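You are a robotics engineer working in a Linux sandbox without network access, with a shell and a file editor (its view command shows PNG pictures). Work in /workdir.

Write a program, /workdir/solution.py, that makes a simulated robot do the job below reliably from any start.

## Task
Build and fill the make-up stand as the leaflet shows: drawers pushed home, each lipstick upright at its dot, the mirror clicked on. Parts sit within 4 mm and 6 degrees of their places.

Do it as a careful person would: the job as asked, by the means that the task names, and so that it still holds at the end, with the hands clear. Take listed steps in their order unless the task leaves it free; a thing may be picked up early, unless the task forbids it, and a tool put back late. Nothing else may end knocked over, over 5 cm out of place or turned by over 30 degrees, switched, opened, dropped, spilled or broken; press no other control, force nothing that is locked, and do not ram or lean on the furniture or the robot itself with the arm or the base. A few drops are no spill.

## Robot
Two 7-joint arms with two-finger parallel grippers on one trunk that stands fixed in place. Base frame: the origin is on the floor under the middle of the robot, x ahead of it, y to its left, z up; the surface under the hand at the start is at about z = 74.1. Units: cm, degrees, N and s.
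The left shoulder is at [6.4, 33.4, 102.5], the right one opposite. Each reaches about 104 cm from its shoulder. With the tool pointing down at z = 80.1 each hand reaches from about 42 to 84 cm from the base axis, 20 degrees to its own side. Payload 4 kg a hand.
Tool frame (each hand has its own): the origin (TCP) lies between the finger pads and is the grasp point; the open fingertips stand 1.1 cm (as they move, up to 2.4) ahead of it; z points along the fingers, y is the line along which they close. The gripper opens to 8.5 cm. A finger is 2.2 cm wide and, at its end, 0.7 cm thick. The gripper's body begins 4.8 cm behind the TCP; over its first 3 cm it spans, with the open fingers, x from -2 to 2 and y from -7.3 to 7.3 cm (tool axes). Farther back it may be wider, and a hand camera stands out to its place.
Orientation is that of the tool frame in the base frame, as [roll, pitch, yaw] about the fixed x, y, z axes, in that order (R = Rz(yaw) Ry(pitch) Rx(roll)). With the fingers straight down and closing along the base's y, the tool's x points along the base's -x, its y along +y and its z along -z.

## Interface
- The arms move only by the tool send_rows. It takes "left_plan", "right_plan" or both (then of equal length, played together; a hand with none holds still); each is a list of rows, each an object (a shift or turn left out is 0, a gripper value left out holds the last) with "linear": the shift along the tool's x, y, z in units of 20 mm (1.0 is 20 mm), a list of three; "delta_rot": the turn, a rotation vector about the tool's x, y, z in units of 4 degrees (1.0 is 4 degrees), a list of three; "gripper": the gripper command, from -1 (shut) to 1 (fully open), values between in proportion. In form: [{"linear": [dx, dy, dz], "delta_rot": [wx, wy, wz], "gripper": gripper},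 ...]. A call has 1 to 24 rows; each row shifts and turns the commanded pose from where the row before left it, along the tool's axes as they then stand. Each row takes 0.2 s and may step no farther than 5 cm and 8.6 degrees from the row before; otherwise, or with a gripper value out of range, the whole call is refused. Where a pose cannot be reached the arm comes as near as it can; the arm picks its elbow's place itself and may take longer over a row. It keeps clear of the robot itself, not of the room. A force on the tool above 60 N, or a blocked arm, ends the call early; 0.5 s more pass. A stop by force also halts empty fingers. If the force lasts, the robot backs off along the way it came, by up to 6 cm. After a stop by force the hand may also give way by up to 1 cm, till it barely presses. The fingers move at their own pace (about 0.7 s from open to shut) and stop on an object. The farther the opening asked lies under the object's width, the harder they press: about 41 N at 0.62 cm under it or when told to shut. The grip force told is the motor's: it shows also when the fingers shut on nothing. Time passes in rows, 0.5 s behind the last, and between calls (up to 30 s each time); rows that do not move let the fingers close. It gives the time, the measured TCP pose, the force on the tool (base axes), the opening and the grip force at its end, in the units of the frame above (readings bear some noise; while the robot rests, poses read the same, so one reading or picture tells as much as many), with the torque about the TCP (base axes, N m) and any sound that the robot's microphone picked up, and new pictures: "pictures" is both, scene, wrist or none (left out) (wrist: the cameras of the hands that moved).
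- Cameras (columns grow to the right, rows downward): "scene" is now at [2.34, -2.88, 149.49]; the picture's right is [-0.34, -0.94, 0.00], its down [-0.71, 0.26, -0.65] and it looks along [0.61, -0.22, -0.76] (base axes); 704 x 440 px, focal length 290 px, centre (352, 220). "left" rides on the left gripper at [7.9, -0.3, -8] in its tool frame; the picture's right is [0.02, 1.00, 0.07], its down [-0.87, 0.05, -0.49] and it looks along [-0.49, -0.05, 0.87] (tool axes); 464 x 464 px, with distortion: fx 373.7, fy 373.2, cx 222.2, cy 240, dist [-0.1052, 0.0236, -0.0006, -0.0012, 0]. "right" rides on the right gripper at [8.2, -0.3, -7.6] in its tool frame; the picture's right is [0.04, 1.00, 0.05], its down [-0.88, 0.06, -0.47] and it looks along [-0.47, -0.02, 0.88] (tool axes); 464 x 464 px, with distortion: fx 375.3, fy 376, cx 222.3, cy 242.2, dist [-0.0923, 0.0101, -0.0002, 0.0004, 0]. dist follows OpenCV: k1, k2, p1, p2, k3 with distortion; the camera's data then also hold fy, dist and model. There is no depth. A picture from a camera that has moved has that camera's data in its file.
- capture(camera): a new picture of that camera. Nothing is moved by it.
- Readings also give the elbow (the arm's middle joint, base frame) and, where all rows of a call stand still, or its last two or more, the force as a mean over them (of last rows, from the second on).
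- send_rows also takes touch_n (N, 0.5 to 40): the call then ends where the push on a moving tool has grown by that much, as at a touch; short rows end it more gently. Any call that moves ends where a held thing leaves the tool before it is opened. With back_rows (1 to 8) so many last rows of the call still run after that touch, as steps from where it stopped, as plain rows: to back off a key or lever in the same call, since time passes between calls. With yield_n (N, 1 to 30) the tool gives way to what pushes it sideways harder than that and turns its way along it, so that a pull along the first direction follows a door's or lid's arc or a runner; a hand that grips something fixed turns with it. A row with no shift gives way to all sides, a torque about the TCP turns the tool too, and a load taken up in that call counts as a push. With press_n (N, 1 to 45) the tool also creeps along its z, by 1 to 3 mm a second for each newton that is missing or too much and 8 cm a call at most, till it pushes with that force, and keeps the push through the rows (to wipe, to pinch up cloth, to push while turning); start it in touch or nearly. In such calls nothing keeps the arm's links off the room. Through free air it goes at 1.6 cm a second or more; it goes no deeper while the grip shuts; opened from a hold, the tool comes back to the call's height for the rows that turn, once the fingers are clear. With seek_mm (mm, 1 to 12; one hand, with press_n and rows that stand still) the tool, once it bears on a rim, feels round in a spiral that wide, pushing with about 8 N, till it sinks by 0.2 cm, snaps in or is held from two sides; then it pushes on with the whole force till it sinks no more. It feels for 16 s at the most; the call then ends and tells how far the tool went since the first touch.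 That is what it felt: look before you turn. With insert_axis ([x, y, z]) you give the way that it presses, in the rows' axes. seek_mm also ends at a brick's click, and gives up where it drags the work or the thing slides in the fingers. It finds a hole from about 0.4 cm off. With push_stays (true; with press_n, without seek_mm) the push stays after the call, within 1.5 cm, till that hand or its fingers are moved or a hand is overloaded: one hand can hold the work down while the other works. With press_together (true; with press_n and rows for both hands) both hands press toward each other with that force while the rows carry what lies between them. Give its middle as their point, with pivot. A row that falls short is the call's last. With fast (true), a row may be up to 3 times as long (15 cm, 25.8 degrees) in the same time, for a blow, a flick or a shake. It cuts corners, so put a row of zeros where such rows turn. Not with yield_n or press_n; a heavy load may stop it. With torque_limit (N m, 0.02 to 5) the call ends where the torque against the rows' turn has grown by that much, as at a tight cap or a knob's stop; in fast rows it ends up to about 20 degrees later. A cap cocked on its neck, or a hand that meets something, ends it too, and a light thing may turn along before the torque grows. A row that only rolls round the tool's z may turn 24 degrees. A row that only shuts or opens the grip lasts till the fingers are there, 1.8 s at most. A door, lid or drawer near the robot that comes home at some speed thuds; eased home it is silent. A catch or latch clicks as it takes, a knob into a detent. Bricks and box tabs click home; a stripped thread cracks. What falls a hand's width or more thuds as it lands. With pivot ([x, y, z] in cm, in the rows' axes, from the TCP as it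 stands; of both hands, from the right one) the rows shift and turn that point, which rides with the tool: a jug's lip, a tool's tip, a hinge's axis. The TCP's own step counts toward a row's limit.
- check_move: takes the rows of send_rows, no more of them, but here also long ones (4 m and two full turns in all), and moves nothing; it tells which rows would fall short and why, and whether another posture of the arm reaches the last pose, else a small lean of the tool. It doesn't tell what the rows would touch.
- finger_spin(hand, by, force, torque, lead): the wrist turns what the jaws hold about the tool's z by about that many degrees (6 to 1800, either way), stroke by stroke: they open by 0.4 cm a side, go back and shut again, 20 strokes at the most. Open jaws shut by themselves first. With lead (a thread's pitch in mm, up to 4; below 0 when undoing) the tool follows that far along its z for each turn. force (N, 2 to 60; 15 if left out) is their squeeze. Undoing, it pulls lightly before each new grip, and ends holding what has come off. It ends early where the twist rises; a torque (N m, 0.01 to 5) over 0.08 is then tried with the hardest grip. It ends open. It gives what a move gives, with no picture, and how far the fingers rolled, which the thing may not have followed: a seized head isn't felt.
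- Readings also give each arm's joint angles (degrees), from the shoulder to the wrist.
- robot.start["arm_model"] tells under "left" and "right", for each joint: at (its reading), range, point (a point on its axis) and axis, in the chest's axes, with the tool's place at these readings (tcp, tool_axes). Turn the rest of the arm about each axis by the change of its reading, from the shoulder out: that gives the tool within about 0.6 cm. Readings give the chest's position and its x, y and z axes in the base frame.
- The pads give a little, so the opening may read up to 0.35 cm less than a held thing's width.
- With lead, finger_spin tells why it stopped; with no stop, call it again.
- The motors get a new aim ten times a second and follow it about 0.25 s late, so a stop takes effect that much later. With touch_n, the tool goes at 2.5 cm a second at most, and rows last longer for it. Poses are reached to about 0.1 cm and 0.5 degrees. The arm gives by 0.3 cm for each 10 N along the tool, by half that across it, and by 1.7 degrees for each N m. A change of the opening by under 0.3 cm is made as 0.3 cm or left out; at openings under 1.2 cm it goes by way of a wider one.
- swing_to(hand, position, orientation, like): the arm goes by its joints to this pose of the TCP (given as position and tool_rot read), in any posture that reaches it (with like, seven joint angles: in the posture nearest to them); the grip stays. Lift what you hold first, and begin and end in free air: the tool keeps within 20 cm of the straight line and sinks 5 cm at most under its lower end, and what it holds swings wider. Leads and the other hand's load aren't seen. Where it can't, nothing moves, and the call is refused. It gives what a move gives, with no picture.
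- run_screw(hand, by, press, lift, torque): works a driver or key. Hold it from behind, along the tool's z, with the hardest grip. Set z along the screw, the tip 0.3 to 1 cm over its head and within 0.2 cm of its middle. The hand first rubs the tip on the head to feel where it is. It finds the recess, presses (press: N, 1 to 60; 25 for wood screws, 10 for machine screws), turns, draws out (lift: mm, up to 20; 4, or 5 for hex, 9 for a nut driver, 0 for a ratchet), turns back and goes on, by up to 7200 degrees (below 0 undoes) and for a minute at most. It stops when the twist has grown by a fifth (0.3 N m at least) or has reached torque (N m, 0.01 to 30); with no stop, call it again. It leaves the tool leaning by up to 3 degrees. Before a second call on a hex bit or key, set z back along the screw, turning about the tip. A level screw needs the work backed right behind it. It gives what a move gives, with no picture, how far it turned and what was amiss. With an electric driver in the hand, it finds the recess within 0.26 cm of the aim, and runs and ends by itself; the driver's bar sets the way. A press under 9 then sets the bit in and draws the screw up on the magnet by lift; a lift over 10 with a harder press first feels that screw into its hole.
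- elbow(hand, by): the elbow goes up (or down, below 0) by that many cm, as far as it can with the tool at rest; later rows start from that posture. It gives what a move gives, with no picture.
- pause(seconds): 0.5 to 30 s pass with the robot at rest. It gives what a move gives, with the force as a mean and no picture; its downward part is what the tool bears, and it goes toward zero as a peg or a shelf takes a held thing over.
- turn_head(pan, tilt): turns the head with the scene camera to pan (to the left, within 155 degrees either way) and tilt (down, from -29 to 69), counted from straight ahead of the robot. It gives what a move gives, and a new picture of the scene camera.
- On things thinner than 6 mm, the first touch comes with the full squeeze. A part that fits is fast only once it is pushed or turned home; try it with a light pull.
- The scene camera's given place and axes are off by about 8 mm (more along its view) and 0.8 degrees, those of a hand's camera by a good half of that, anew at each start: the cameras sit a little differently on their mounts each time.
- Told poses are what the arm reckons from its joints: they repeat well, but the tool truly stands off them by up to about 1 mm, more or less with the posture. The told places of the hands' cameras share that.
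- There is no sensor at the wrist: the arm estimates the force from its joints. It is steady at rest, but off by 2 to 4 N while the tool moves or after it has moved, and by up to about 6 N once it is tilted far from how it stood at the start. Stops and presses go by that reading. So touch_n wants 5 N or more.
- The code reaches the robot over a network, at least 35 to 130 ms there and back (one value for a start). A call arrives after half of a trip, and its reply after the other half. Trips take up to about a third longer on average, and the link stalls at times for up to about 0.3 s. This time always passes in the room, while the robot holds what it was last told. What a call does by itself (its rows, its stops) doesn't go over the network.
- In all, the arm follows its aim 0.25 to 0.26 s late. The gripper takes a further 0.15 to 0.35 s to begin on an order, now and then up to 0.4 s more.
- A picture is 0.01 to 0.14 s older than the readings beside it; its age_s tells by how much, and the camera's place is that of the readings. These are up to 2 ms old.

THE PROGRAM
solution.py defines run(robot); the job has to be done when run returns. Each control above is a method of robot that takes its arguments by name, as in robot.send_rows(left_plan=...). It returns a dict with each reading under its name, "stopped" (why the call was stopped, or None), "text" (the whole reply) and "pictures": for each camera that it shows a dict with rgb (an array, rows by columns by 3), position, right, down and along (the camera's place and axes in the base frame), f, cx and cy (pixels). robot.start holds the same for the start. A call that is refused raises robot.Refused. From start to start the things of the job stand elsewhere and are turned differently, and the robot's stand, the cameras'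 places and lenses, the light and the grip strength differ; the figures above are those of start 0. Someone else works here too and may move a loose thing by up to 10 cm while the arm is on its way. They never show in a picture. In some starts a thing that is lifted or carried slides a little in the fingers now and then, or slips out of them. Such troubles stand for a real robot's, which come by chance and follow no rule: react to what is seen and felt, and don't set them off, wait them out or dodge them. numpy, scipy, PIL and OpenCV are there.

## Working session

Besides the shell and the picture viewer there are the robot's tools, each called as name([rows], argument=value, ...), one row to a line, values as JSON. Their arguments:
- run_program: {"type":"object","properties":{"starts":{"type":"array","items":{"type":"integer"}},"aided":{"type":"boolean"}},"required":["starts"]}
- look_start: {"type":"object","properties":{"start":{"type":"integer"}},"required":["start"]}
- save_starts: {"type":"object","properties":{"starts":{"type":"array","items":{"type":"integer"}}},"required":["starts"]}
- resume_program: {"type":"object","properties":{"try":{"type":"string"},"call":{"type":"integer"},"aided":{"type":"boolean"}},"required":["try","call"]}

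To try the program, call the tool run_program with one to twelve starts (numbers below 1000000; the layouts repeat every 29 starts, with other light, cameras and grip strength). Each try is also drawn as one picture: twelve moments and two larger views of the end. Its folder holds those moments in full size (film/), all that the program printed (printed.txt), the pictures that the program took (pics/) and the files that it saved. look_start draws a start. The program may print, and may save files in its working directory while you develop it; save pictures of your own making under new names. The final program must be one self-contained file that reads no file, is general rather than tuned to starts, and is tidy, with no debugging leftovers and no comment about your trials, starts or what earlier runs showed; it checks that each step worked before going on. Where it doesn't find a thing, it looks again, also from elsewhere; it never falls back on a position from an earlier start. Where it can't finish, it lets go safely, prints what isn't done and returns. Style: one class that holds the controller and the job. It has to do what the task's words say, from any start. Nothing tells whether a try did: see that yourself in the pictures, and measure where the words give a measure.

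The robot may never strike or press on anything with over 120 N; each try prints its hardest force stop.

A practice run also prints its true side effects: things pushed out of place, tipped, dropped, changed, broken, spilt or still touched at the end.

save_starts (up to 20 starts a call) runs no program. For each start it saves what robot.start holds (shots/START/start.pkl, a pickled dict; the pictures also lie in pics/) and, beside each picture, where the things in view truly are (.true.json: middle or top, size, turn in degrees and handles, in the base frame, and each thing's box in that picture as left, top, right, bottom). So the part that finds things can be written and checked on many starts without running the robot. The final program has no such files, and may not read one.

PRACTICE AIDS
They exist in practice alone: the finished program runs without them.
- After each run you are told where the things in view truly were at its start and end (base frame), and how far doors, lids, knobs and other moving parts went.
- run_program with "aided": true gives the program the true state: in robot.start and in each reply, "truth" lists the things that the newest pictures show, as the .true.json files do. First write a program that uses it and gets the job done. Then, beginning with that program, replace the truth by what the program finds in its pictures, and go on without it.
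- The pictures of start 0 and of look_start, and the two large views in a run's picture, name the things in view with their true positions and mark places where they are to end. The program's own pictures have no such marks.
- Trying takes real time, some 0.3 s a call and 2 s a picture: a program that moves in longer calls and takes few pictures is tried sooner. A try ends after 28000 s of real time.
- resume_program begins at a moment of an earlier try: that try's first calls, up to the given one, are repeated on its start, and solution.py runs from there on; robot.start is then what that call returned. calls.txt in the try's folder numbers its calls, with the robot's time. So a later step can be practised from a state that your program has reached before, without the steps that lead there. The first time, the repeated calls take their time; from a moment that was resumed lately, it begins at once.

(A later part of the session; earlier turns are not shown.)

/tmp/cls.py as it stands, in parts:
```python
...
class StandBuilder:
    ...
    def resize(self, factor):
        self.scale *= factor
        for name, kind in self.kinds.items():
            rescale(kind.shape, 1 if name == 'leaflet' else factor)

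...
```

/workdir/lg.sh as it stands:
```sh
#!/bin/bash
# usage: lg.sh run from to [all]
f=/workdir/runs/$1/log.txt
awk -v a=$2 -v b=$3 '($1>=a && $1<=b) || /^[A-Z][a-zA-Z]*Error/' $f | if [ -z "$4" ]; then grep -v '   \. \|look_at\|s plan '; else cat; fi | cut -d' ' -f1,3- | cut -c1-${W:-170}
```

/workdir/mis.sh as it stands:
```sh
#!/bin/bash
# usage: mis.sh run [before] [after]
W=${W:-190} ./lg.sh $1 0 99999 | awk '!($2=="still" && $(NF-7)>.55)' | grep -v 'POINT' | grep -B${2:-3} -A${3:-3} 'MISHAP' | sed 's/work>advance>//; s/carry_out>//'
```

run_program(starts=[42,43,45,46,47,48,49,55])

```text
start 42: the program ran to its end; ended at 1348 s after 901 calls; force stops 0; side effects: none; picture: runs/041_start42/film.png
truly, at the start (base frame, cm): make-up stand base middle [70.0, -14.4, 74.9], turned -31.0 degrees; upright panel middle [78.5, 27.6, 78.2], turned 86.0 degrees; upright panel middle [78.2, 23.6, 78.2], turned 86.0 degrees; upright panel middle [77.9, 19.7, 78.2], turned 86.0 degrees; white back panel middle [78.7, 31.6, 77.8], turned -4.0 degrees; pink drawer middle [70.5, 7.3, 76.9], turned 179.0 degrees; pink drawer middle [87.3, 7.9, 76.9], turned 171.0 degrees; top deck middle [70.4, -54.2, 76.0], turned 2.0 degrees; ruby lipstick middle [64.2, -28.9, 77.8], turned 3.0 degrees; rose lipstick middle [43.9, -44.8, 77.8], turned 18.0 degrees; coral lipstick middle [67.9, -32.3, 77.8], turned 80.0 degrees; plum lipstick middle [62.7, -22.8, 77.8], turned -175.0 degrees; cocoa lipstick middle [57.2, -40.0, 77.8], turned 135.0 degrees; onyx lipstick middle [72.7, -28.7, 77.8], turned -123.0 degrees; black powder brush middle [53.1, -28.0, 81.2], turned 151.0 degrees; teal shadow brush middle [52.7, -32.4, 80.4], turned -104.0 degrees
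truly, at the end (base frame, cm): make-up stand base middle [61.8, 3.5, 74.9], turned -87.0 degrees; upright panel middle [62.5, -8.1, 78.5], turned 94.0 degrees; upright panel middle [61.3, 15.2, 78.5], turned -88.0 degrees; upright panel middle [61.9, 3.5, 78.4], turned 94.0 degrees; white back panel middle [68.3, 3.9, 78.0], turned -87.0 degrees; pink drawer middle [61.4, -2.4, 78.3], turned -87.0 degrees; pink drawer middle [60.8, 9.3, 78.3], turned -87.0 degrees; top deck middle [62.3, 3.6, 83.2], turned -87.0 degrees; ruby lipstick middle [61.6, 12.4, 86.2], turned 37.0 degrees; rose lipstick middle [61.8, 8.9, 86.2], turned 21.0 degrees; coral lipstick middle [61.9, 5.3, 86.2], turned 113.0 degrees; plum lipstick middle [62.2, 1.7, 86.2], turned -158.0 degrees; cocoa lipstick middle [62.4, -1.8, 86.2], turned -147.0 degrees; onyx lipstick middle [62.5, -5.4, 86.2], turned -89.0 degrees; black powder brush middle [66.6, 13.7, 88.9], turned 168.0 degrees; teal shadow brush middle [66.8, 9.3, 88.1], turned -10.0 degrees
Mishap: there is no free way for the left arm.
The stand is built and filled.
calls 901 real 1545

start 43: the program ran to its end; ended at 1094 s after 566 calls; force stops 0; side effects: none; picture: runs/041_start43/film.png
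truly, at the start (base frame, cm): make-up stand base middle [56.1, 1.5, 74.1], turned -20.0 degrees; upright panel middle [70.4, 40.6, 77.5], turned 79.0 degrees; upright panel middle [70.7, 38.1, 77.5], turned 75.0 degrees; upright panel middle [68.8, 32.8, 77.5], turned 79.0 degrees; white back panel middle [71.2, 44.5, 77.1], turned -11.0 degrees; pink drawer middle [46.7, 23.6, 76.2], turned -97.0 degrees; pink drawer middle [71.3, 16.8, 76.2], turned -164.0 degrees; top deck middle [85.2, -15.5, 75.3], turned 123.0 degrees; ruby lipstick middle [60.4, -44.8, 77.0], turned -110.0 degrees; rose lipstick middle [62.5, -16.2, 77.0], turned -115.0 degrees; coral lipstick middle [44.7, -29.9, 77.0], turned 61.0 degrees; plum lipstick middle [61.5, -32.4, 77.0], turned -134.0 degrees; cocoa lipstick middle [57.2, -19.9, 77.0], turned 51.0 degrees; onyx lipstick middle [49.1, -18.6, 77.0], turned 126.0 degrees; black powder brush middle [42.1, -18.9, 80.5], turned 159.0 degrees; teal shadow brush middle [41.1, -23.3, 79.7], turned -134.0 degrees
truly, at the end (base frame, cm): make-up stand base middle [50.3, -1.4, 74.1], turned -95.0 degrees; upright panel middle [50.4, -1.4, 77.7], turned 86.0 degrees; upright panel middle [49.5, -13.1, 77.7], turned 85.0 degrees; upright panel middle [51.3, 10.3, 77.7], turned -95.0 degrees; white back panel middle [72.8, 18.6, 79.2], turned 38.0 degrees; pink drawer middle [46.7, 23.6, 76.2], turned -97.0 degrees; pink drawer middle [71.3, 16.8, 76.2], turned -164.0 degrees; top deck middle [85.2, -15.5, 75.3], turned 123.0 degrees; ruby lipstick middle [60.4, -44.8, 77.0], turned -110.0 degrees; rose lipstick middle [62.5, -16.2, 77.0], turned -115.0 degrees; coral lipstick middle [44.7, -29.9, 77.0], turned 61.0 degrees; plum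 lipstick middle [61.5, -32.4, 77.0], turned -134.0 degrees; cocoa lipstick middle [57.2, -19.9, 77.0], turned 51.0 degrees; onyx lipstick middle [49.1, -18.6, 77.0], turned 126.0 degrees; black powder brush middle [42.1, -18.9, 80.5], turned 159.0 degrees; teal shadow brush middle [41.1, -23.3, 79.7], turned -134.0 degrees
Mishap: stopped in row 10 (left hand): the held thing left the tool.
Mishap: the back panel is nowhere to be seen.
Mishap: the back panel is nowhere to be seen.
Mishap: the back panel is nowhere to be seen.
Not done: back panel, 15 more.
calls 566 real 1346

start 45: the program ran to its end; ended at 1555 s after 1029 calls; force stops 0; side effects: none; picture: runs/041_start45/film.png
truly, at the start (base frame, cm): make-up stand base middle [61.3, -10.0, 74.3], turned 24.0 degrees; upright panel middle [56.5, 31.0, 77.6], turned 73.0 degrees; upright panel middle [55.3, 27.4, 77.6], turned 73.0 degrees; upright panel middle [54.2, 23.7, 77.6], turned 73.0 degrees; white back panel middle [57.6, 34.7, 77.2], turned 163.0 degrees; pink drawer middle [45.7, 12.0, 76.3], turned -92.0 degrees; pink drawer middle [66.2, 11.8, 76.3], turned -102.0 degrees; top deck middle [79.6, -43.3, 75.4], turned -168.0 degrees; ruby lipstick middle [63.7, -44.3, 77.1], turned -81.0 degrees; rose lipstick middle [41.8, -21.7, 77.1], turned 178.0 degrees; coral lipstick middle [43.7, -63.6, 77.1], turned 72.0 degrees; plum lipstick middle [49.0, -41.3, 77.1], turned 110.0 degrees; cocoa lipstick middle [58.4, -23.9, 77.1], turned -116.0 degrees; onyx lipstick middle [57.6, -33.7, 77.1], turned 171.0 degrees; black powder brush middle [41.8, -29.0, 80.5], turned -134.0 degrees; teal shadow brush middle [41.6, -33.4, 79.7], turned -7.0 degrees
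truly, at the end (base frame, cm): make-up stand base middle [52.5, -7.4, 74.3], turned 22.0 degrees; upright panel middle [62.9, -2.9, 77.8], turned 23.0 degrees; upright panel middle [41.9, -11.6, 77.8], turned 23.0 degrees; upright panel middle [52.4, -7.2, 77.8], turned 23.0 degrees; white back panel middle [50.0, -1.5, 77.3], turned 22.0 degrees; top deck middle [52.3, -6.9, 82.3], turned 22.0 degrees; ruby lipstick middle [44.4, -10.4, 85.3], turned -43.0 degrees; rose lipstick middle [47.6, -9.1, 85.3], turned 154.0 degrees; coral lipstick middle [50.9, -7.8, 85.3], turned 139.0 degrees; plum lipstick middle [54.0, -6.5, 85.3], turned 148.0 degrees; cocoa lipstick middle [57.2, -5.1, 85.3], turned -94.0 degrees; onyx lipstick middle [60.4, -3.9, 85.3], turned -151.0 degrees; black powder brush middle [41.7, -6.3, 87.9], turned -37.0 degrees; teal shadow brush middle [55.5, -0.6, 87.1], turned -15.0 degrees; teal shadow brush middle [45.6, -4.6, 87.1], turned -179.0 degrees; black powder brush middle [59.5, 1.0, 87.9], turned -32.0 degrees
Mishap: the drawer does not go in.
Mishap: the drawer does not go in.
Mishap: the drawer does not go in.
Mishap: there is no free way for the left arm.
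Mishap: there is no free way for the left arm.
The stand is built and filled.
calls 1029 real 1701

start 46: the program ran to its end; ended at 1179 s after 802 calls; force stops 0; side effects: none; picture: runs/041_start46/film.png
truly, at the start (base frame, cm): make-up stand base middle [64.3, -4.4, 75.3], turned -26.0 degrees; upright panel middle [77.5, 39.1, 78.5], turned 79.0 degrees; upright panel middle [75.8, 34.3, 78.5], turned 79.0 degrees; upright panel middle [75.1, 30.6, 78.5], turned 79.0 degrees; white back panel middle [77.3, 41.7, 78.1], turned 169.0 degrees; pink drawer middle [65.8, 19.3, 77.2], turned -108.0 degrees; pink drawer middle [80.7, 16.2, 77.2], turned -92.0 degrees; top deck middle [73.7, -38.3, 76.4], turned -87.0 degrees; ruby lipstick middle [63.9, -30.4, 78.0], turned -10.0 degrees; rose lipstick middle [58.1, -23.4, 78.0], turned 120.0 degrees; coral lipstick middle [54.1, -43.4, 78.0], turned -61.0 degrees; plum lipstick middle [54.6, -20.8, 78.0], turned -63.0 degrees; cocoa lipstick middle [71.2, -55.3, 78.0], turned 14.0 degrees; onyx lipstick middle [56.8, -48.1, 78.0], turned -124.0 degrees; black powder brush middle [43.0, -30.1, 81.3], turned -95.0 degrees; teal shadow brush middle [43.8, -34.3, 80.6], turned -109.0 degrees
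truly, at the end (base frame, cm): make-up stand base middle [55.2, -4.6, 75.3], turned -130.0 degrees; upright panel middle [55.3, -4.6, 78.7], turned 50.0 degrees; upright panel middle [62.5, 3.8, 78.7], turned -131.0 degrees; upright panel middle [48.2, -13.1, 78.7], turned 50.0 degrees; white back panel middle [60.0, -8.5, 78.2], turned -130.0 degrees; pink drawer middle [51.2, -8.3, 78.5], turned -130.0 degrees; pink drawer middle [58.3, 0.1, 78.5], turned -130.0 degrees; top deck middle [55.6, -4.9, 83.1], turned -130.0 degrees; ruby lipstick middle [60.9, 1.7, 86.0], turned 25.0 degrees; rose lipstick middle [58.7, -0.9, 86.0], turned -176.0 degrees; coral lipstick middle [56.5, -3.4, 86.0], turned -11.0 degrees; plum lipstick middle [54.4, -6.0, 86.0], turned 33.0 degrees; cocoa lipstick middle [52.2, -8.6, 86.0], turned 63.0 degrees; onyx lipstick middle [50.0, -11.2, 86.0], turned -74.0 degrees; black powder brush middle [65.1, -0.7, 88.5], turned -165.0 degrees; teal shadow brush middle [62.4, -3.8, 87.8], turned -30.0 degrees
Mishap: there is no free way for the left arm.
Mishap: there is no free way for the left arm.
The stand is built and filled.
calls 802 real 1360

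start 47: the program ran to its end; ended at 1736 s after 1022 calls; force stops 0; side effects: none; picture: runs/041_start47/film.png
truly, at the start (base frame, cm): make-up stand base middle [71.5, 5.4, 74.7], turned 117.0 degrees; upright panel middle [64.3, 42.9, 78.0], turned 77.0 degrees; upright panel middle [63.4, 39.2, 78.0], turned 77.0 degrees; upright panel middle [62.6, 36.9, 78.0], turned 75.0 degrees; white back panel middle [65.2, 46.7, 77.6], turned -13.0 degrees; pink drawer middle [55.6, 23.8, 76.7], turned -103.0 degrees; pink drawer middle [74.8, 28.0, 76.7], turned -97.0 degrees; top deck middle [88.5, -18.2, 75.8], turned -136.0 degrees; ruby lipstick middle [61.4, -11.8, 77.5], turned -66.0 degrees; rose lipstick middle [72.8, -14.6, 77.5], turned 93.0 degrees; coral lipstick middle [78.5, -35.9, 77.5], turned -32.0 degrees; plum lipstick middle [64.7, -22.8, 77.5], turned -172.0 degrees; cocoa lipstick middle [73.4, -34.6, 77.5], turned -154.0 degrees; onyx lipstick middle [73.4, -27.8, 77.5], turned -88.0 degrees; black powder brush middle [58.7, -18.5, 80.9], turned -162.0 degrees; teal shadow brush middle [59.5, -37.8, 80.1], turned 124.0 degrees
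truly, at the end (base frame, cm): make-up stand base middle [63.4, -2.5, 74.7], turned -171.0 degrees; upright panel middle [52.1, -4.3, 78.2], turned -170.0 degrees; upright panel middle [63.4, -2.6, 78.2], turned 9.0 degrees; white back panel middle [64.4, -8.8, 77.7], turned -171.0 degrees; pink drawer middle [57.7, -2.7, 78.0], turned -171.0 degrees; pink drawer middle [68.9, -0.9, 78.0], turned -171.0 degrees; top deck middle [63.5, -2.9, 82.8], turned -171.0 degrees; ruby lipstick middle [72.1, -1.3, 85.7], turned -161.0 degrees; rose lipstick middle [68.6, -1.8, 85.7], turned 132.0 degrees; coral lipstick middle [65.2, -2.4, 85.7], turned 7.0 degrees; plum lipstick middle [61.7, -2.9, 85.7], turned -147.0 degrees; cocoa lipstick middle [58.2, -3.5, 85.7], turned -115.0 degrees; onyx lipstick middle [54.8, -3.9, 85.7], turned -63.0 degrees; black powder brush middle [54.7, -9.0, 88.3], turned -124.0 degrees; teal shadow brush middle [58.8, -8.3, 87.5], turned 119.0 degrees; teal shadow brush middle [69.5, -6.7, 87.5], turned 14.0 degrees
Mishap: stopped in row 5 (left hand): the held thing left the tool.
Mishap: the upright does not go in.
Mishap: the upright does not go in.
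Mishap: the powder brush is not where it was.
The stand is built and filled.
calls 1022 real 2031

start 48: the program ran to its end; ended at 1284 s after 805 calls; force stops 2, the hardest at 70 N; side effects: none; picture: runs/041_start48/film.png
truly, at the start (base frame, cm): make-up stand base middle [64.2, -19.7, 74.5], turned -103.0 degrees; upright panel middle [72.7, 22.1, 77.7], turned 52.0 degrees; upright panel middle [70.2, 21.0, 77.7], turned 52.0 degrees; upright panel middle [67.9, 18.0, 77.7], turned 52.0 degrees; white back panel middle [75.0, 27.0, 77.3], turned 142.0 degrees; pink drawer middle [56.8, 7.7, 76.4], turned -19.0 degrees; pink drawer middle [74.7, 1.5, 76.4], turned -106.0 degrees; top deck middle [88.0, -40.4, 75.6], turned -159.0 degrees; ruby lipstick middle [50.5, -69.9, 77.3], turned 50.0 degrees; rose lipstick middle [41.2, -55.8, 77.3], turned -19.0 degrees; coral lipstick middle [52.2, -23.2, 77.3], turned 127.0 degrees; plum lipstick middle [61.8, -41.8, 77.3], turned 28.0 degrees; cocoa lipstick middle [67.0, -42.2, 77.3], turned -169.0 degrees; onyx lipstick middle [54.0, -50.4, 77.3], turned -25.0 degrees; black powder brush middle [46.4, -27.5, 80.6], turned 113.0 degrees; teal shadow brush middle [44.6, -31.3, 79.8], turned -27.0 degrees
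truly, at the end (base frame, cm): make-up stand base middle [61.3, -16.9, 74.5], turned -132.0 degrees; upright panel middle [61.3, -16.9, 77.9], turned 48.0 degrees; upright panel middle [53.8, -25.3, 77.9], turned 48.0 degrees; upright panel middle [68.9, -8.6, 77.9], turned 48.0 degrees; pink drawer middle [64.5, -12.2, 77.8], turned -132.0 degrees; pink drawer middle [56.9, -20.6, 77.8], turned -132.0 degrees; top deck middle [61.6, -17.2, 82.5], turned -132.0 degrees; ruby lipstick middle [67.2, -10.6, 85.4], turned 113.0 degrees; rose lipstick middle [64.9, -13.2, 85.4], turned 28.0 degrees; coral lipstick middle [62.5, -15.7, 85.4], turned 114.0 degrees; plum lipstick middle [60.2, -18.2, 85.4], turned 35.0 degrees; cocoa lipstick middle [57.9, -20.7, 85.4], turned -147.0 degrees; onyx lipstick middle [55.6, -23.3, 85.4], turned 8.0 degrees; black powder brush middle [71.5, -13.2, 87.9], turned 27.0 degrees; teal shadow brush middle [61.4, -24.2, 87.2], turned -38.0 degrees; teal shadow brush middle [68.5, -16.4, 87.2], turned 135.0 degrees
Mishap: the right arm did not follow its way.
Mishap: the right arm did not follow its way.
Mishap: the right arm did not follow its way.
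Mishap: stopped in row 5 (right hand): the force on the tool passed its limit at 70 N (the readings are from after the stop).
Not done: post, 1 more.
calls 805 real 1508

start 49: the program ran to its end; ended at 1221 s after 759 calls; force stops 0; side effects: none; picture: runs/041_start49/film.png
truly, at the start (base frame, cm): make-up stand base middle [56.9, 1.9, 75.2], turned -152.0 degrees; upright panel middle [53.9, 44.8, 78.4], turned 119.0 degrees; upright panel middle [55.8, 41.6, 78.4], turned 119.0 degrees; upright panel middle [57.6, 38.3, 78.4], turned 119.0 degrees; white back panel middle [52.1, 48.1, 78.0], turned 29.0 degrees; pink drawer middle [46.4, 18.9, 77.2], turned -123.0 degrees; pink drawer middle [63.4, 22.3, 77.2], turned 95.0 degrees; top deck middle [82.2, -13.0, 76.3], turned 17.0 degrees; ruby lipstick middle [59.8, -13.9, 78.0], turned -53.0 degrees; rose lipstick middle [58.6, -19.8, 78.0], turned -61.0 degrees; coral lipstick middle [68.4, -51.2, 78.0], turned -146.0 degrees; plum lipstick middle [56.9, -34.7, 78.0], turned -58.0 degrees; cocoa lipstick middle [56.0, -12.4, 78.0], turned 167.0 degrees; onyx lipstick middle [74.7, -31.0, 78.0], turned -76.0 degrees; black powder brush middle [46.4, -17.4, 81.2], turned 127.0 degrees; teal shadow brush middle [50.8, -35.6, 80.5], turned -90.0 degrees
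truly, at the end (base frame, cm): make-up stand base middle [57.0, 1.8, 75.2], turned -152.0 degrees; upright panel middle [47.2, -3.4, 78.6], turned 28.0 degrees; upright panel middle [57.0, 1.7, 78.6], turned 28.0 degrees; upright panel middle [66.8, 6.8, 78.6], turned 28.0 degrees; white back panel middle [59.9, -3.6, 78.2], turned -152.0 degrees; pink drawer middle [51.8, -0.1, 78.5], turned -152.0 degrees; pink drawer middle [61.6, 5.0, 78.5], turned -152.0 degrees; top deck middle [57.2, 1.3, 83.1], turned -152.0 degrees; ruby lipstick middle [64.6, 5.5, 85.9], turned -71.0 degrees; rose lipstick middle [61.6, 3.9, 85.9], turned -48.0 degrees; coral lipstick middle [58.6, 2.3, 85.9], turned -103.0 degrees; plum lipstick middle [55.6, 0.9, 85.9], turned -58.0 degrees; cocoa lipstick middle [52.6, -0.7, 85.9], turned -120.0 degrees; onyx lipstick middle [49.7, -2.4, 85.9], turned -44.0 degrees; black powder brush middle [67.6, 1.7, 88.5], turned 17.0 degrees; teal shadow brush middle [54.7, -5.1, 87.7], turned -77.0 degrees
The stand is built and filled.
calls 759 real 1390

start 55: the program ran to its end; ended at 1166 s after 704 calls; force stops 0; side effects: none; picture: runs/041_start55/film.png
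truly, at the start (base frame, cm): make-up stand base middle [64.1, 16.6, 74.2], turned -62.0 degrees; upright panel middle [57.7, 61.9, 77.4], turned 133.0 degrees; upright panel middle [57.5, 58.9, 77.4], turned 134.0 degrees; upright panel middle [62.8, 56.4, 77.4], turned 133.0 degrees; white back panel middle [55.1, 64.6, 77.0], turned 43.0 degrees; pink drawer middle [45.8, 38.6, 76.1], turned 22.0 degrees; pink drawer middle [62.3, 43.9, 76.1], turned -80.0 degrees; top deck middle [92.2, 5.1, 75.3], turned 171.0 degrees; ruby lipstick middle [71.9, -1.3, 76.9], turned -112.0 degrees; rose lipstick middle [73.5, 2.3, 76.9], turned 37.0 degrees; coral lipstick middle [59.0, -11.7, 76.9], turned -91.0 degrees; plum lipstick middle [80.8, -27.6, 76.9], turned 25.0 degrees; cocoa lipstick middle [72.4, -8.7, 76.9], turned 5.0 degrees; onyx lipstick middle [60.4, -4.0, 76.9], turned -180.0 degrees; black powder brush middle [49.1, 2.0, 80.2], turned 138.0 degrees; teal shadow brush middle [50.5, -1.9, 79.5], turned 24.0 degrees
truly, at the end (base frame, cm): make-up stand base middle [61.3, 19.6, 74.2], turned -92.0 degrees; upright panel middle [61.1, 8.6, 77.6], turned 89.0 degrees; upright panel middle [61.4, 19.6, 77.6], turned 89.0 degrees; upright panel middle [61.7, 30.6, 77.6], turned 88.0 degrees; white back panel middle [67.5, 19.5, 77.1], turned 88.0 degrees; pink drawer middle [60.8, 25.1, 77.4], turned -91.0 degrees; pink drawer middle [60.5, 14.0, 77.4], turned -91.0 degrees; top deck middle [61.8, 19.6, 82.0], turned -91.0 degrees; ruby lipstick middle [61.7, 28.0, 84.9], turned -8.0 degrees; rose lipstick middle [61.6, 24.6, 84.9], turned 33.0 degrees; coral lipstick middle [61.5, 21.3, 84.9], turned -62.0 degrees; plum lipstick middle [61.5, 18.0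, 84.9], turned 68.0 degrees; cocoa lipstick middle [61.4, 14.5, 84.9], turned 48.0 degrees; onyx lipstick middle [61.3, 11.1, 84.9], turned -166.0 degrees; black powder brush middle [66.5, 28.8, 87.4], turned 153.0 degrees; teal shadow brush middle [66.2, 14.2, 86.6], turned -35.0 degrees
The stand is built and filled.
calls 704 real 1377
```

```bash
cd /workdir && W=210 ./mis.sh 041_start48 5 0; n=$(grep -m1 MISHAP runs/041_start48/log.txt | cut -d' ' -f1); W=200 ./lg.sh 041_start48 $((n-9)) $((n+8)) all
```

```text
677 CHOSEN post right [0 0 5.4] -10 4.38 3.50 right [0 0 5.4] -10 3.20 3.50 meet None cost 7.58
682 measure post 0.72 [0 0 0 -0.02 -0.01 0.29]
682 CHOSEN post right [0 0 5.4] -10 3.68 3.50 right [0 0 5.4] -10 2.61 3.50 meet None cost 6.29
687 measure post 0.74 [0.01 0 0 0.01 -0.12 0.49]
699 ASTRAY right 1.02 0.73 [4 40 -9 72 0 60 37] [64.87 -20.45 92.43 -179.9 -10 47.6]
699 MISHAP the right arm did not follow its way insert>poise>travel>cross
726 measure deck 0.70 [-0.02 0 0.02 0 0 0.05] [-0.03 0.01 0.03 0 0.01 -0.04] [-0.03 0.01 0.03 0.01 0 -0.04] [0 0.01 0.04 0.01 -0.03 0.03]
734 measure mirror 0.63 [0.01 -0.05 -0.03 -0.36 -0.27 -0.19] [0 0.03 0.01 -0.05 0 0.02]
737 ASTRAY right 1.03 0.35 [25 55 32 44 -19 94 -136] [65.25 -20.13 92.39 179.7 -10.1 -132.2]
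737 MISHAP the right arm did not follow its way insert>poise>travel>cross
741 ASTRAY right 1.01 0.37 [-1 38 20 54 -9 94 -54] [44 -61.64 108 180 0 0]
741 MISHAP the right arm did not follow its way take_stock>park_both>park>travel>cross
767 measure deck 0.70 [-0.03 0 0.05 -0.04 0.02 0] [-0.03 0.02 0.04 0 0 -0.05] [-0.04 0.02 0.04 0.01 0 -0.05] [0.03 0 0.01 0.02 0.01 0.05]
775 measure drawer 0.82 [0.05 -0.04 0 -0.17 0.26 -0.38] [-0.01 0 0 0 -0.01 0]
782 measure mirror 0.61 [0.01 -0.01 -0.01 -0.03 -0.14 0.03] [0.01 0.02 0.01 -0.03 0 0.01]
789 measure post 0.73 [-0.01 -0.02 -0.17 -0.13 -1.81 -0.08] [0 0 0 0 -0.01 -0.01]
791 MISHAP stopped in row 5 (right hand): the force on the tool passed its limit at 70 N (the readings are from after the stop) take_stock>lay_down>set_down>lower>steer>move>play
690    . r 2 [38.54 -44.8 80.8] err [0.06 0.13 0.03] 0.11 F [0.1 -1.4 0.5] open 1.15  
693    . r 60 [38.45 -44.78 86.16] err [-0.03 0.15 0.09] 0.30 F [-1.3 -2.6 -1.6] open 0.58 {'touch_n': 40} 
695    . l 11 [67.3 15.71 107.83] err [0.14 0.01 0.05] 0.15 F [0.8 0 -0.6] open 3.55  
696    . l 10 [44.12 44.04 108.04] err [0.12 0.04 0.04] 0.22 F [1 0.9 -1.5] open 3.55  
698    . r 12 [56.46 -34.36 102.71] err [0 0.14 0.11] 0.22 F [-1.6 -1.3 -1.8] open 0.58  
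699    . r 11 [65.02 -20.29 93.43] err [0.15 0.16 1] 0.73 F [-0.6 0 12.2] open 0.58  
699 ASTRAY right 1.02 0.73 [4 40 -9 72 0 60 37] [64.87 -20.45 92.43 -179.9 -10 47.6]
699 MISHAP the right arm did not follow its way work>advance>carry_out>insert>poise>travel>cross
699 POINT mishap
701    . r 9 [59.3 -43.51 103.62] err [-0.09 -0.03 -0.69] 0.69 F [0.3 -2.1 -1.5] open 0.58  
702    . r 7 [43.99 -61.62 107.91] err [-0.01 0.02 -0.09] 0.14 F [-0.6 -0.5 -1.3] open 0.58  
703    . l 12 [66.14 7.98 111.86] err [0.14 -0.02 0.03] 0.57 F [1.5 -0.4 -0.9] open 8.51  
705    . l 5 [66.2 27.85 111.89] err [0.2 -0.15 0.06] 0.35 F [0.9 -1.8 0.2] open 8.51  
707    . l 4 [66.24 43.98 111.86] err [0.24 -0.02 0.03] 0.26 F [0.8 0.3 -1.6] open 8.51  
```

View /workdir/runs/041_start48/film.png

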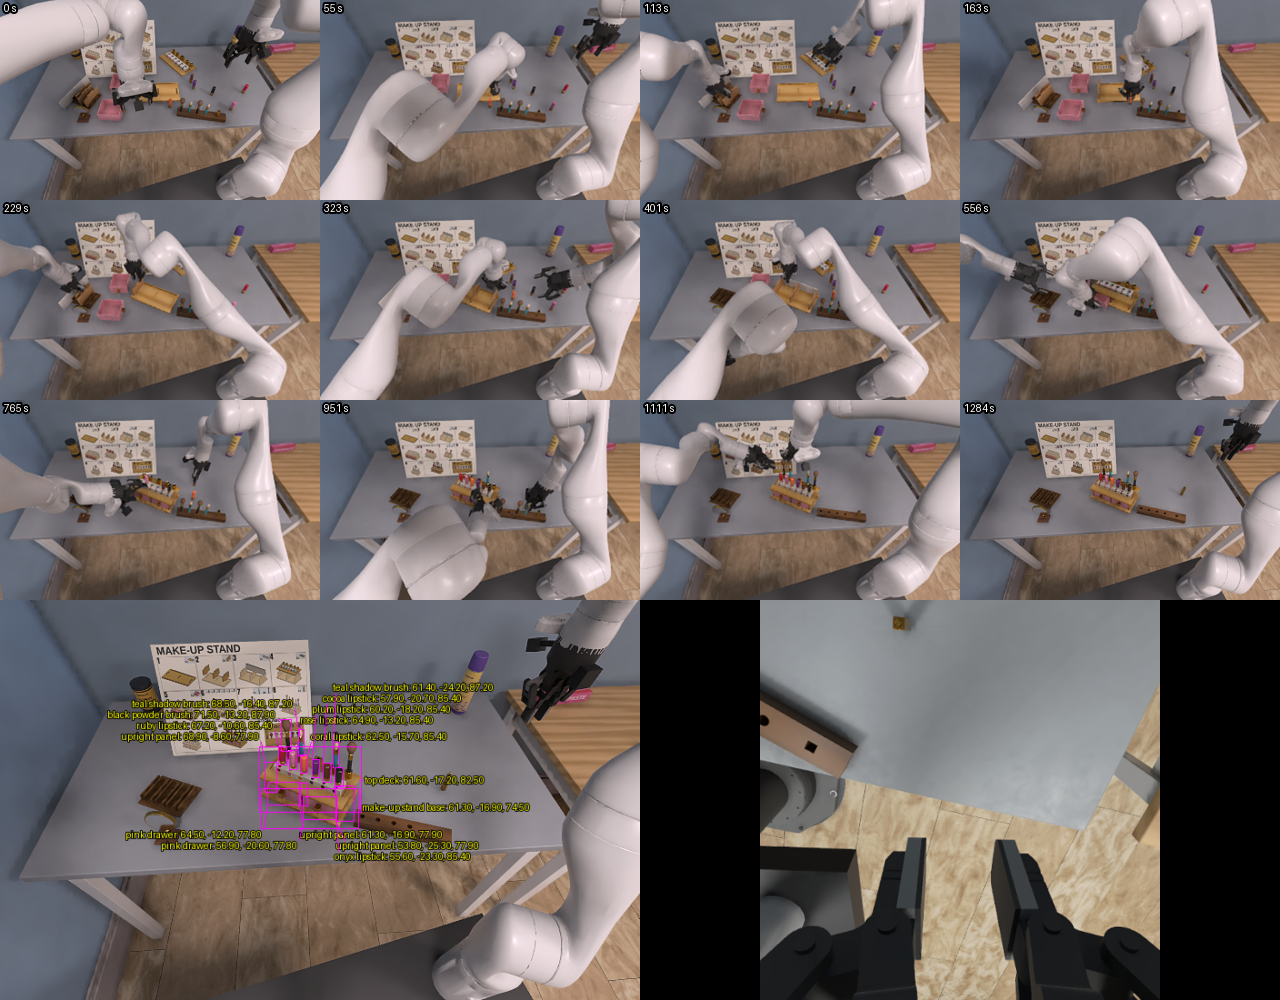

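```bash
cd /workdir && for r in 42 46; do echo == $r; W=230 ./mis.sh 041_start$r 3 0; done; echo == 45; W=150 ./lg.sh 041_start45 0 9999 | grep -v 'still\|POINT' | awk '/CHOSEN drawer/{f=1} f' | head -64
```

```text
== 42
363 measure drawer 0.60 [0.01 -0.01 -0.01 -0.07 0.16 -0.07]
367 TANGLED left [169.3 -36.2 126.4 92 15.7 62.6 19.4] [40.14 -3.45 80.8 179.6 -13.1 3.5]
451 travel fault left 30 [45.27 6.42 95.38 168 -9.2 -61.8] [40.14 -3.45 80.8 179.6 -13.1 3.5]
451 MISHAP there is no free way for the left arm slide_in>travel>cross>plan_travel
== 46
570 CHOSEN powder brush left [0 0 7] 50 5.30 3.50 left [0 0 7] 50 9.05 2.50 meet None cost 14.36
575 TANGLED left [34.3 15 -35 98.4 38.6 45.4 75.9] [36.5 -30.24 87.02 180 49.9 180]
603 travel fault left 30 [38.29 -10.05 106.62 -152.5 21.9 -158.7] [36.5 -30.24 87.02 180 49.9 180]
603 MISHAP there is no free way for the left arm approach>poise>travel>cross>plan_travel
--
635 CHOSEN powder brush left [0 0 7] -50 7.21 3.50 left [0 0 7] -50 8.57 2.50 meet None cost 15.79
639 TANGLED left [39.1 6.3 -21.9 111.9 45.6 36.3 -7] [36.69 -30.12 87.06 179.9 -49.7 0.1]
653 travel fault left 30 [40.61 -2.37 106.22 -142.8 -18.6 -91.2] [36.69 -30.12 87.06 179.9 -49.7 0.1]
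653 MISHAP there is no free way for the left arm approach>poise>travel>cross>plan_travel
== 45
242 CHOSEN drawer right [2.4 -5.8 4] 0 5.66 2.80 right [2.4 -5.8 4] 0 7.23 2.80 meet None cost 12.89
250 measure drawer 0.90 [-0.01 0 -0.01 0 0.05 -0.01]
255 measure drawer 0.34 [-0.57 0.03 0.27 0 -1.48 0.13]
255 measure drawer 0.35 [-0.27 0.04 0.04 0.02 1.95 0.18]
266 measure drawer 0.27 [0.28 0.04 -1.12 -1.13 0.15 -0.12] deck 0.81 [-0.05 -0.05 0.05 0.03 -0.01 -0.05] [-0.03 0.01 0.04 -0.08 -0.05 -0.03]
266 measure drawer 0.26 [0.19 0.15 0.32 -1.08 -0.54 0.74] deck 0.81 [0.03 0.03 0.02 0.03 -0.01 0.02] [-0.01 0 0.03 -0.05 -0.02 -0.02]
268 measure drawer 0.28 [0.24 0.06 -1.18 -0.91 0.08 0.07] deck 0.82 [0.02 0.01 0.01 0.02 -0.01 0.01] [0 0 0.02 -0.02 0.01 -0.02]
268 measure drawer 0.24 [0.07 0.07 0.15 -0.54 0.11 0.06] deck 0.82 [0 0.01 0 0.02 0 0.01] [0 0 0.01 0 0.01 -0.02]
270 measure drawer 0.34 [-4.01 0 -1.19 -0.75 -0.72 0.56] deck 0.81 [-0.03 -0.06 0.01 -0.01 0 -0.04] [-0.01 0.03 0.04 -0.06 -0.02 0]
270 measure drawer 0.20 [-3.35 0.01 -2.44 -0.13 18.35 -0.01] deck 0.81 [0.02 0.06 0 0.01 -0.01 0.04] [0.01 0.01 0.01 -0.02 0.01 -0.01]
272 measure drawer 0.27 [0.19 0.09 -1.17 -0.7 0.32 -0.08] deck 0.82 [0 -0.01 0 0 0 -0.01] [0 0.01 0.01 -0.02 0 -0.01]
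272 measure drawer 0.23 [0.27 0.04 0.24 -1.07 -0.93 0.32] deck 0.82 [-0.02 -0.02 0 0.01 0.01 -0.03] [-0.01 0.03 0.01 -0.03 -0.02 0]
272 MISHAP the drawer does not go in work>advance>carry_out>slide_in
304 measure deck 0.79 [-0.01 -0.01 0.02 0 0 -0.02] [0.01 0.04 -0.01 0 0.02 0.02] [0 -0.01 0.03 -0.02 -0.01 -0.01] [0 -0.01 0.02 -0.02 -0.01 0]
308 ELBOW left [18 57 -54 55 0 54 22] [38 47 0 56 -52 65 46]
312 measure post 0.75 [-0.05 -0.16 -0.01 -0.03 -0.23 -2.42] [0.01 0 0 0 0.01 0]
313 measure drawer 0.39 [-0.36 0.03 0.25 0.06 -1.77 0.29]
313 measure drawer 0.39 [0.18 -0.01 0.02 0.27 -2.89 -0.08]
327 measure drawer 0.27 [0.21 0.06 -1.2 -0.93 0.17 0] deck 0.82 [0 -0.02 0.03 0.04 0.02 0.06] [-0.01 0.01 0.03 -0.07 0 -0.02]
327 measure drawer 0.29 [0 0.02 -0.05 0.09 -0.34 -0.16] deck 0.82 [-0.01 0.03 0.01 0.03 0.01 -0.01] [-0.02 0.01 0.01 -0.05 -0.01 -0.01]
329 measure drawer 0.27 [0.15 0.11 -1.28 -0.51 0.31 -0.16] deck 0.81 [0.05 0.03 0.01 0.03 -0.01 0.03] [0.01 -0.01 0 -0.02 0.03 -0.02]
329 measure drawer 0.26 [-0.25 0.07 -0.05 0.2 1.95 -0.35] deck 0.81 [-0.02 0 0 0.02 0 -0.02] [0 0 0 -0.01 0.01 -0.02]
331 measure drawer 0.30 [-3.81 -0.01 -1.46 -0.12 -0.78 0.35] deck 0.83 [0.01 -0.02 0.01 0 0 -0.02] [0.01 0 0.01 -0.02 0 0]
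331 measure drawer 0.25 [-1.68 0.01 -1.15 0.11 -23.88 0.15] deck 0.83 [0 0.04 0 0.01 0 0.02] [0.01 -0.01 -0.01 0.01 0.01 -0.01]
333 measure drawer 0.27 [0.01 0.13 -1.42 0.21 0.66 -0.08] deck 0.82 [0.02 0.01 0 0.01 0 0.04] [0.02 -0.02 -0.01 0.02 0.04 -0.03]
333 measure drawer 0.26 [0.13 0.05 0.12 -0.28 0.34 -0.46] deck 0.82 [-0.04 -0.03 -0.01 0.01 0.01 -0.04] [0 0 0 0.01 0 -0.01]
333 MISHAP the drawer does not go in work>advance>carry_out>slide_in
367 measure deck 0.78 [-0.03 -0.01 0.02 0 0.02 0] [0 0.02 0.03 0 0.04 -0.02] [0 0.01 0.03 -0.01 0.03 -0.01] [-0.02 -0.01 -0.01 -0.06 -0.03 0.01]
368 measure drawer 0.39 [-0.29 0.04 0.23 0.06 -2.21 0.15]
368 measure drawer 0.41 [0.17 0 0.02 0.05 -3.47 -0.22]
375 measure drawer 0.27 [0.18 0.07 -1.15 -0.9 0.62 -0.1] deck 0.82 [-0.05 -0.01 0.04 0.05 0.03 0.03] [-0.03 0.03 0.05 -0.12 -0.02 0]
375 measure drawer 0.26 [0.17 0.15 0.25 -0.99 -0.45 0.56] deck 0.82 [0.06 0.08 0.01 0.05 0 0.06] [0 0 0.01 -0.05 0.03 -0.02]
377 measure drawer 0.27 [0.1 0.09 -1.26 -0.69 0.55 0.09] deck 0.83 [0.01 0 0.01 0.03 0 -0.01] [0.01 0 0.01 -0.03 0.03 -0.02]
377 measure drawer 0.28 [-0.14 0.08 -0.04 0.42 0.99 -0.28] deck 0.83 [-0.02 0.01 0 0.02 0.01 -0.01] [0 0 -0.01 -0.02 0.01 -0.02]
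379 measure drawer 0.26 [-3.85 -0.01 -1.44 -0.03 0.05 0.34] deck 0.82 [0.02 -0.02 0.01 0.01 -0.01 -0.01] [0.01 0 0.02 -0.03 0.02 0]
379 measure drawer 0.12 [-2.36 0.01 -2.79 0.15 0.83 -0.27] deck 0.82 [-0.01 0.02 0 0.01 0 0.01] [0 0 0 -0.01 0.02 -0.01]
381 measure drawer 0.28 [0.17 0.07 -1.17 -0.98 0.54 -0.12] deck 0.82 [-0.04 -0.06 0 0 0.01 -0.06] [-0.01 0.04 0.02 -0.05 -0.02 0.01]
381 measure drawer 0.27 [-2.41 0.04 -0.95 -0.38 -8.91 0.03] deck 0.82 [0.03 0.03 0.01 0 0 0.03] [0 0.02 0.01 -0.03 0.01 -0.01]
381 MISHAP the drawer does not go in work>advance>carry_out>slide_in
413 measure deck 0.79 [0.02 0 0.01 0.01 -0.02 0.02] [-0.01 0.01 -0.03 0.02 0.02 -0.02] [0.02 0 0.03 -0.04 0 0] [0.02 0 0.03 -0.04 0.01 0]
421 measure drawer 0.27 [-0.09 0.04 0.07 0.03 -0.97 0.42] [0 -0.01 -0.02 0.03 0 -0.01]
421 measure drawer 0.34 [0.6 0.01 -0.03 -0.02 -0.1 0.22] [0.02 -0.02 0 0.03 0.03 -0.01]
426 CHOSEN drawer right [-2.4 -5.8 4] 0 2.53 2.80 right [-2.4 -5.8 4] 0 8.91 2.80 meet None cost 11.44
456 measure drawer 0.82 [0.06 0.01 -0.03 -0.01 -0.06 -0.04] [-0.01 0.01 -0.03 0.01 -0.01 0] [-0.07 0.01 0 -0.04 -0.12 0.03] [-0.01 0.01 -0.04 0.02 -0.
456 CHOSEN drawer right [-2.4 -5.8 4] 0 2.40 2.80 right [-2.4 -5.8 4] 0 9.06 2.80 meet None cost 11.46
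460 measure drawer 0.75 [0 0 0.01 0 -0.05 0]
465 measure drawer 0.80 [0.1 0 0.09 0.22 -0.72 -0.27]
475 measure drawer 0.82 [-0.13 -0.01 -0.11 -0.27 1.27 0.16] deck 0.81 [-0.01 0.08 0.05 0.07 0.02 0.05] [0 -0.04 -0.02 -0.05 0.01 0]
483 ELBOW left [21 24 -38 108 40 29 141] [49 19 0 109 5 23 172]
485 measure drawer 0.81 [0.01 0.02 0.03 0.24 -0.11 -0.04] deck 0.75 [-0.01 0 0 0.02 -0.03 0.09] [0.01 0 -0.03 -0.02 0 -0.02]
486 slid [0.04 -4.62 0.08 -0.61 -0.01 -0.01]
501 measure drawer 0.83 [-0.09 0.08 0.01 1.78 0.2 -0.13] deck 0.84 [-0.03 -0.01 -0.03 0 -0.02 -0.12] [0.02 0.01 -0.01 -0.04 0.04 0.01]
501 PLACED drawer [0 -4.62 0.04 0.67 0.21 -0.02]
515 measure drawer 0.70 [0.01 0.22 0.02 0.82 0.62 0.39] deck 0.77 [0.05 -0.03 -0.04 -0.01 0.03 -0.03] [-0.02 0.02 0.02 -0.03 0.01 0.03]
515 PLACED drawer [0 0.19 0.04 0.83 0.59 0.43]
515 CHOSEN drawer right [0 -7.9 3.1] 15 7.42 3.80 right [0 -7.9 3.1] 15 10.77 3.80 meet None cost 18.19
523 measure drawer 0.80 [-0.01 -0.01 -0.01 -0.08 0.01 0.04]
528 measure drawer 0.56 [0.06 -0.11 -0.17 -0.26 0.2 0.06]
528 measure drawer 0.58 [0.03 -0.06 -0.07 -0.48 0.12 -0.21]
537 measure drawer 0.76 [-0.08 0.09 0.18 0.56 -0.44 0.21] deck 0.79 [0.01 0.06 -0.04 -0.02 0.02 0.04] [-0.07 -0.01 -0.03 0.06 -0.12 -0.09]
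543 measure drawer 0.78 [-0.02 0 0.03 -0.11 -0.05 0.14] deck 0.80 [0 -0.06 -0.01 -0.04 0 0] [-0.04 -0.03 0 0.05 -0.08 -0.05]
544 slid [-0.11 -2.76 0.1 -0.81 0.03 0.27]
551 measure drawer 0.84 [-0.01 -0.1 -0.28 -0.42 0.35 -0.13] deck 0.81 [0 0.05 0.09 -0.03 0.02 -0.03] [-0.01 0.02 -0.09 0.05 0 0.05]
551 PLACED drawer [-0.03 -2.88 -0.23 -1.19 0.36 -0.33]
```

```bash
cd /workdir && W=150 ./mis.sh 041_start47 5 3; python - <<'E'
import cv2,glob,numpy as np
f=sorted(glob.glob('runs/041_start43/pics/*.png')); print(len(f),f[-40:][::6])
E
W=170 ./mis.sh 041_start43 3 8 | head -22
```

```text
79 DRAG left 0 16 16
83 measure upright 0.57 [0.01 0.04 -0.03 -0.06 -0.38 0.01]
93 measure upright 0.74 [0 -0.09 0.11 0.14 0.13 -0.43] base 0.87 [0.05 0.02 -0.02 -0.01 -0.03 -0.53] [-0.01 -0.02 0.09 0.02 -0.02 -0.01]
95 CHOSEN upright left [0 0 5.2] 10 5.97 1.50 left [0 0 5.2] 10 0.42 3.20 meet None cost 6.39
100 measure upright 0.87 [-0.09 -0.14 -0.01 0.08 0.19 1.42]
112 MISHAP stopped in row 5 (left hand): the held thing left the tool insert>poise>travel>cross>move>play
148 measure base 0.78 [0.02 0.05 0.04 0.15 -0.06 0.02] [0.05 0.02 0.01 -0.05 0.03 0.03] [0.03 -0.04 -0.05 0.02 0.04 0.04] [0.02 0.03 0.04 -0.01 0 0]
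158 measure upright 0.21 [0.05 -0.08 0 0.53 0.27 -1.24] [0.02 -0.02 -0.01 0.03 0.04 0] [0 -0.01 -0.01 0.02 0 0]
158 likeliest upright 0.63 28 [62.8 5.59 75.47]
--
199 short upright 0.82
202 measure upright 0.78 [0 0.02 -0.03 0.13 -0.06 0.06] base 0.78 [0.12 0.21 0.04 0.05 0.01 -0.76] [0.09 0.03 -0.06 -0.1 0.13 0.07]
205 short upright 0.77
208 measure upright 0.75 [-0.02 0.03 0.01 0.45 0.15 0.12] base 0.80 [-0.03 0.02 -0.03 0.02 -0.01 -0.03] [0.09 0.02 -0.05 -0.09 0.12 0.05]
214 short upright 0.71
215 MISHAP the upright does not go in insert
250 measure base 0.81 [-0.02 -0.01 0.01 0.02 0.01 -0.07] [0 0 -0.04 -0.01 0.04 -0.02] [0.02 0.04 -0.03 -0.06 0.04 -0.01] [0.01 0 -0.03 0 0.05 -0.02]
250 still upright 0.45 350.59 [0.27 -0.33 -0.02 3.83 2.17 1.56]
257 measure upright 0.39 [0.11 -0.14 -0.05 0.95 -0.03 1.34] [-0.02 0 -0.01 0 -0.03 -0.02]
--
293 short upright 0.76
296 measure upright 0.74 [-0.01 0.05 -0.03 0.25 -0.05 0.11] base 0.82 [-0.24 0.38 -0.02 0.01 -0.03 -0.36] [0.06 -0.07 -0.14 0.11 0.08 0.05]
302 short upright 0.74
305 measure upright 0.72 [-0.01 0.05 0.08 0.53 0.17 0] base 0.80 [-0.05 0.4 0.01 -0.01 -0.01 -0.15] [0.07 -0.08 -0.14 0.1 0.08 0.04]
311 short upright 0.79
312 MISHAP the upright does not go in insert
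347 measure base 0.82 [-0.02 0.03 -0.04 0 0.05 -0.1] [0.04 0.04 0.02 -0.03 0.01 0.02] [0 0.03 -0.05 -0.03 0.05 0] [0.02 -0.01 -0.01 -0.02 0.02 0.01]
347 still upright 0.55 453.07 [0.14 -0.48 0.86 3.16 1.15 -1.91]
354 measure upright 0.51 [0.21 -0.4 0.88 3.18 1.24 -0.52] [-0.03 -0.02 -0.06 0.07 -0.05 0.01]
--
813 short shadow brush -0.01
817 measure shadow brush 0.82 [-0.04 -0.03 0.14 -0.18 0.23 0] deck 0.78 [0 -0.01 -0.03 -0.02 0.03 -0.01] [0.03 0 0.03 -0.03 0 0.01]
817 PLACED shadow brush [0.01 -0.01 0.1 -0.19 -0.28 0]
817 CHOSEN powder brush left [0 0 6] -40 6.43 2.60 left [0 0 6] -40 4.51 3.60 meet None cost 10.93
827 measure powder brush 0.22 [0 0.1 0 -0.01 0 0]
827 MISHAP the powder brush is not where it was approach
860 measure deck 0.81 [0.01 -0.03 0.06 0.05 0.06 0.03] [-0.02 -0.03 0.07 0.01 -0.06 -0.03] [0.01 0.03 0.04 -0.12 0.01 -0.03] [-0.02 -0.03 0.07 0.01 -0
860 CHOSEN powder brush left [0 0 7] -50 6.32 2.60 left [0 0 7] -50 5.24 3.60 meet None cost 11.56
866 measure powder brush 0.50 [0.06 0.11 0 -0.01 0.02 0]
209 ['runs/041_start43/pics/517_right.png', 'runs/041_start43/pics/531_left.png', 'runs/041_start43/pics/558_left.png', 'runs/041_start43/pics/567_left.png', 'runs/041_start43/pics/577_right.png', 'runs/041_start43/pics/592_left.png', 'runs/041_start43/pics/601_left.png']
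168 PLACED upright [-0.01 -0.03 -0.01 -0.13 0.15 0.11]
168 CHOSEN back panel left [-2.5 0 5.5] 0 1.51 3.00 left [-2.5 0 5.5] 0 3.01 3.00 meet None cost 4.51
173 measure back panel 0.98 [0 0 0 0.17 0.03 0.03]
179 MISHAP stopped in row 10 (left hand): the held thing left the tool insert>poise>travel>cross>move>play
217 measure base 0.74 [0.02 -0.02 0.03 -0.01 0.08 -0.02] [0 0.02 0.05 0.03 -0.01 -0.02] [-0.05 -0.01 -0.05 -0.07 0.02 0.04] [0.01 0.04 0.05 0.05 -0.02 -0.01]
223 measure drawer 0.57 [0 0.11 0.04 0.17 0.08 -0.09] [0.03 0 -0.08 0.01 0.08 0.03]
230 likeliest back panel 0.33 59 [78.32 16.28 73.38]
235 likeliest back panel 0.33 59 [86.48 16.31 74.15]
241 likeliest back panel 0.35 59 [86.25 13.86 74.09]
265 likeliest back panel 0.33 59 [29.28 -51.23 71.9]
268 ELBOW left [43 56 -38 58 8 44 -26] [58 50 0 59 -36 48 -3]
274 likeliest back panel 0.31 59 [31.82 -38.05 73.56]
298 likeliest back panel 0.30 59 [31.9 -38.15 73.77]
306 MISHAP the back panel is nowhere to be seen take_stock>find_again>find
349 measure base 0.73 [0 0.02 0.01 0.01 0.04 -0.03] [0.03 0 -0.01 0.04 -0.09 -0.02] [-0.04 -0.04 -0.04 -0.02 0.04 0.03] [0.02 0.03 0.02 -0.03 0.04 0]
356 ELBOW right [64 40 27 84 3 23 37] [49 39 0 83 42 28 7]
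358 measure drawer 0.53 [0.01 -0.14 -0.08 -0.21 -0.03 0.12] [0 0.01 -0.02 -0.02 -0.01 0.01]
366 likeliest back panel 0.33 59 [71.49 20.11 75.55]
368 likeliest back panel 0.34 59 [84.82 4.78 75.73]
374 likeliest back panel 0.35 59 [86.4 13.8 73.57]
398 likeliest back panel 0.34 59 [29.31 -51.19 71.96]
404 ELBOW left [52 49 -29 66 13 42 21] [66 46 0 67 -20 43 42]
```

```bash
cd /workdir && ls runs/041_start47 | grep 'fit_0\(1[5-9]\|2\|3\|82\|86\)' | tr '\n' ' '; python - <<'E'
import cv2,numpy as np
R=lambda f:cv2.resize(cv2.imread('runs/'+f),None,fx=.5,fy=.5,interpolation=cv2.INTER_AREA)
rows=[[R('041_start45/fit_0255_drawer.jpg'),R('041_start45/fit_0266_drawer.jpg'),R('041_start47/fit_0827_powder.jpg')],[R('041_start47/fit_0208_upright.jpg'),R('041_start47/fit_0257_upright.jpg')],[R('041_start43/fit_0223_drawer.jpg'),R('040_start40/fit_0890_powder.jpg'),R('041_start47/fit_0866_powder.jpg')]]
cv2.imwrite('v/a.jpg',np.vstack([np.hstack(r) for r in rows]))
E
W=150 ./lg.sh 041_start45 250 255 all
```

```text
fit_0158_refound.jpg fit_0158_upright.jpg fit_0163_upright.jpg fit_0181_upright.jpg fit_0190_upright.jpg fit_0196_upright.jpg fit_0202_upright.jpg fit_0208_upright.jpg fit_0250_base.jpg fit_0257_upright.jpg fit_0263_refound.jpg fit_0274_upright.jpg fit_0281_upright.jpg fit_0287_upright.jpg fit_0296_upright.jpg fit_0305_upright.jpg fit_0347_base.jpg fit_0354_upright.jpg fit_0365_upright.jpg fit_0373_upright.jpg fit_0377_upright.jpg fit_0385_upright.jpg fit_0399_upright.jpg fit_0827_powder.jpg fit_0860_deck.jpg fit_0866_powder.jpg 250 measure drawer 0.90 [-0.01 0 -0.01 0 0.05 -0.01]
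251    . r 6 [40.92 9.72 83.21] err [-0.04 0.01 0.19] 0.26 F [0.5 -0.6 -0.9] open 2.83  
252    . r 4 [40.91 9.76 78.96] err [-0.06 0.03 0.14] 0.26 F [-1.2 0.1 0.6] open 2.83 {'touch_n': 9} 
253    . r 2 [40.93 9.75 78.98] err [-0.04 0.02 0.16] 0.26 F [-1.2 -0.3 3] open 0.40  
254    . r 7 [40.92 9.7 82.06] err [-0.05 -0.03 0.24] 0.27 F [-0.1 1.2 -3.1] open 0.36 {'touch_n': 40} 
255 measure drawer 0.34 [-0.57 0.03 0.27 0 -1.48 0.13]
255 measure drawer 0.35 [-0.27 0.04 0.04 0.02 1.95 0.18]
```

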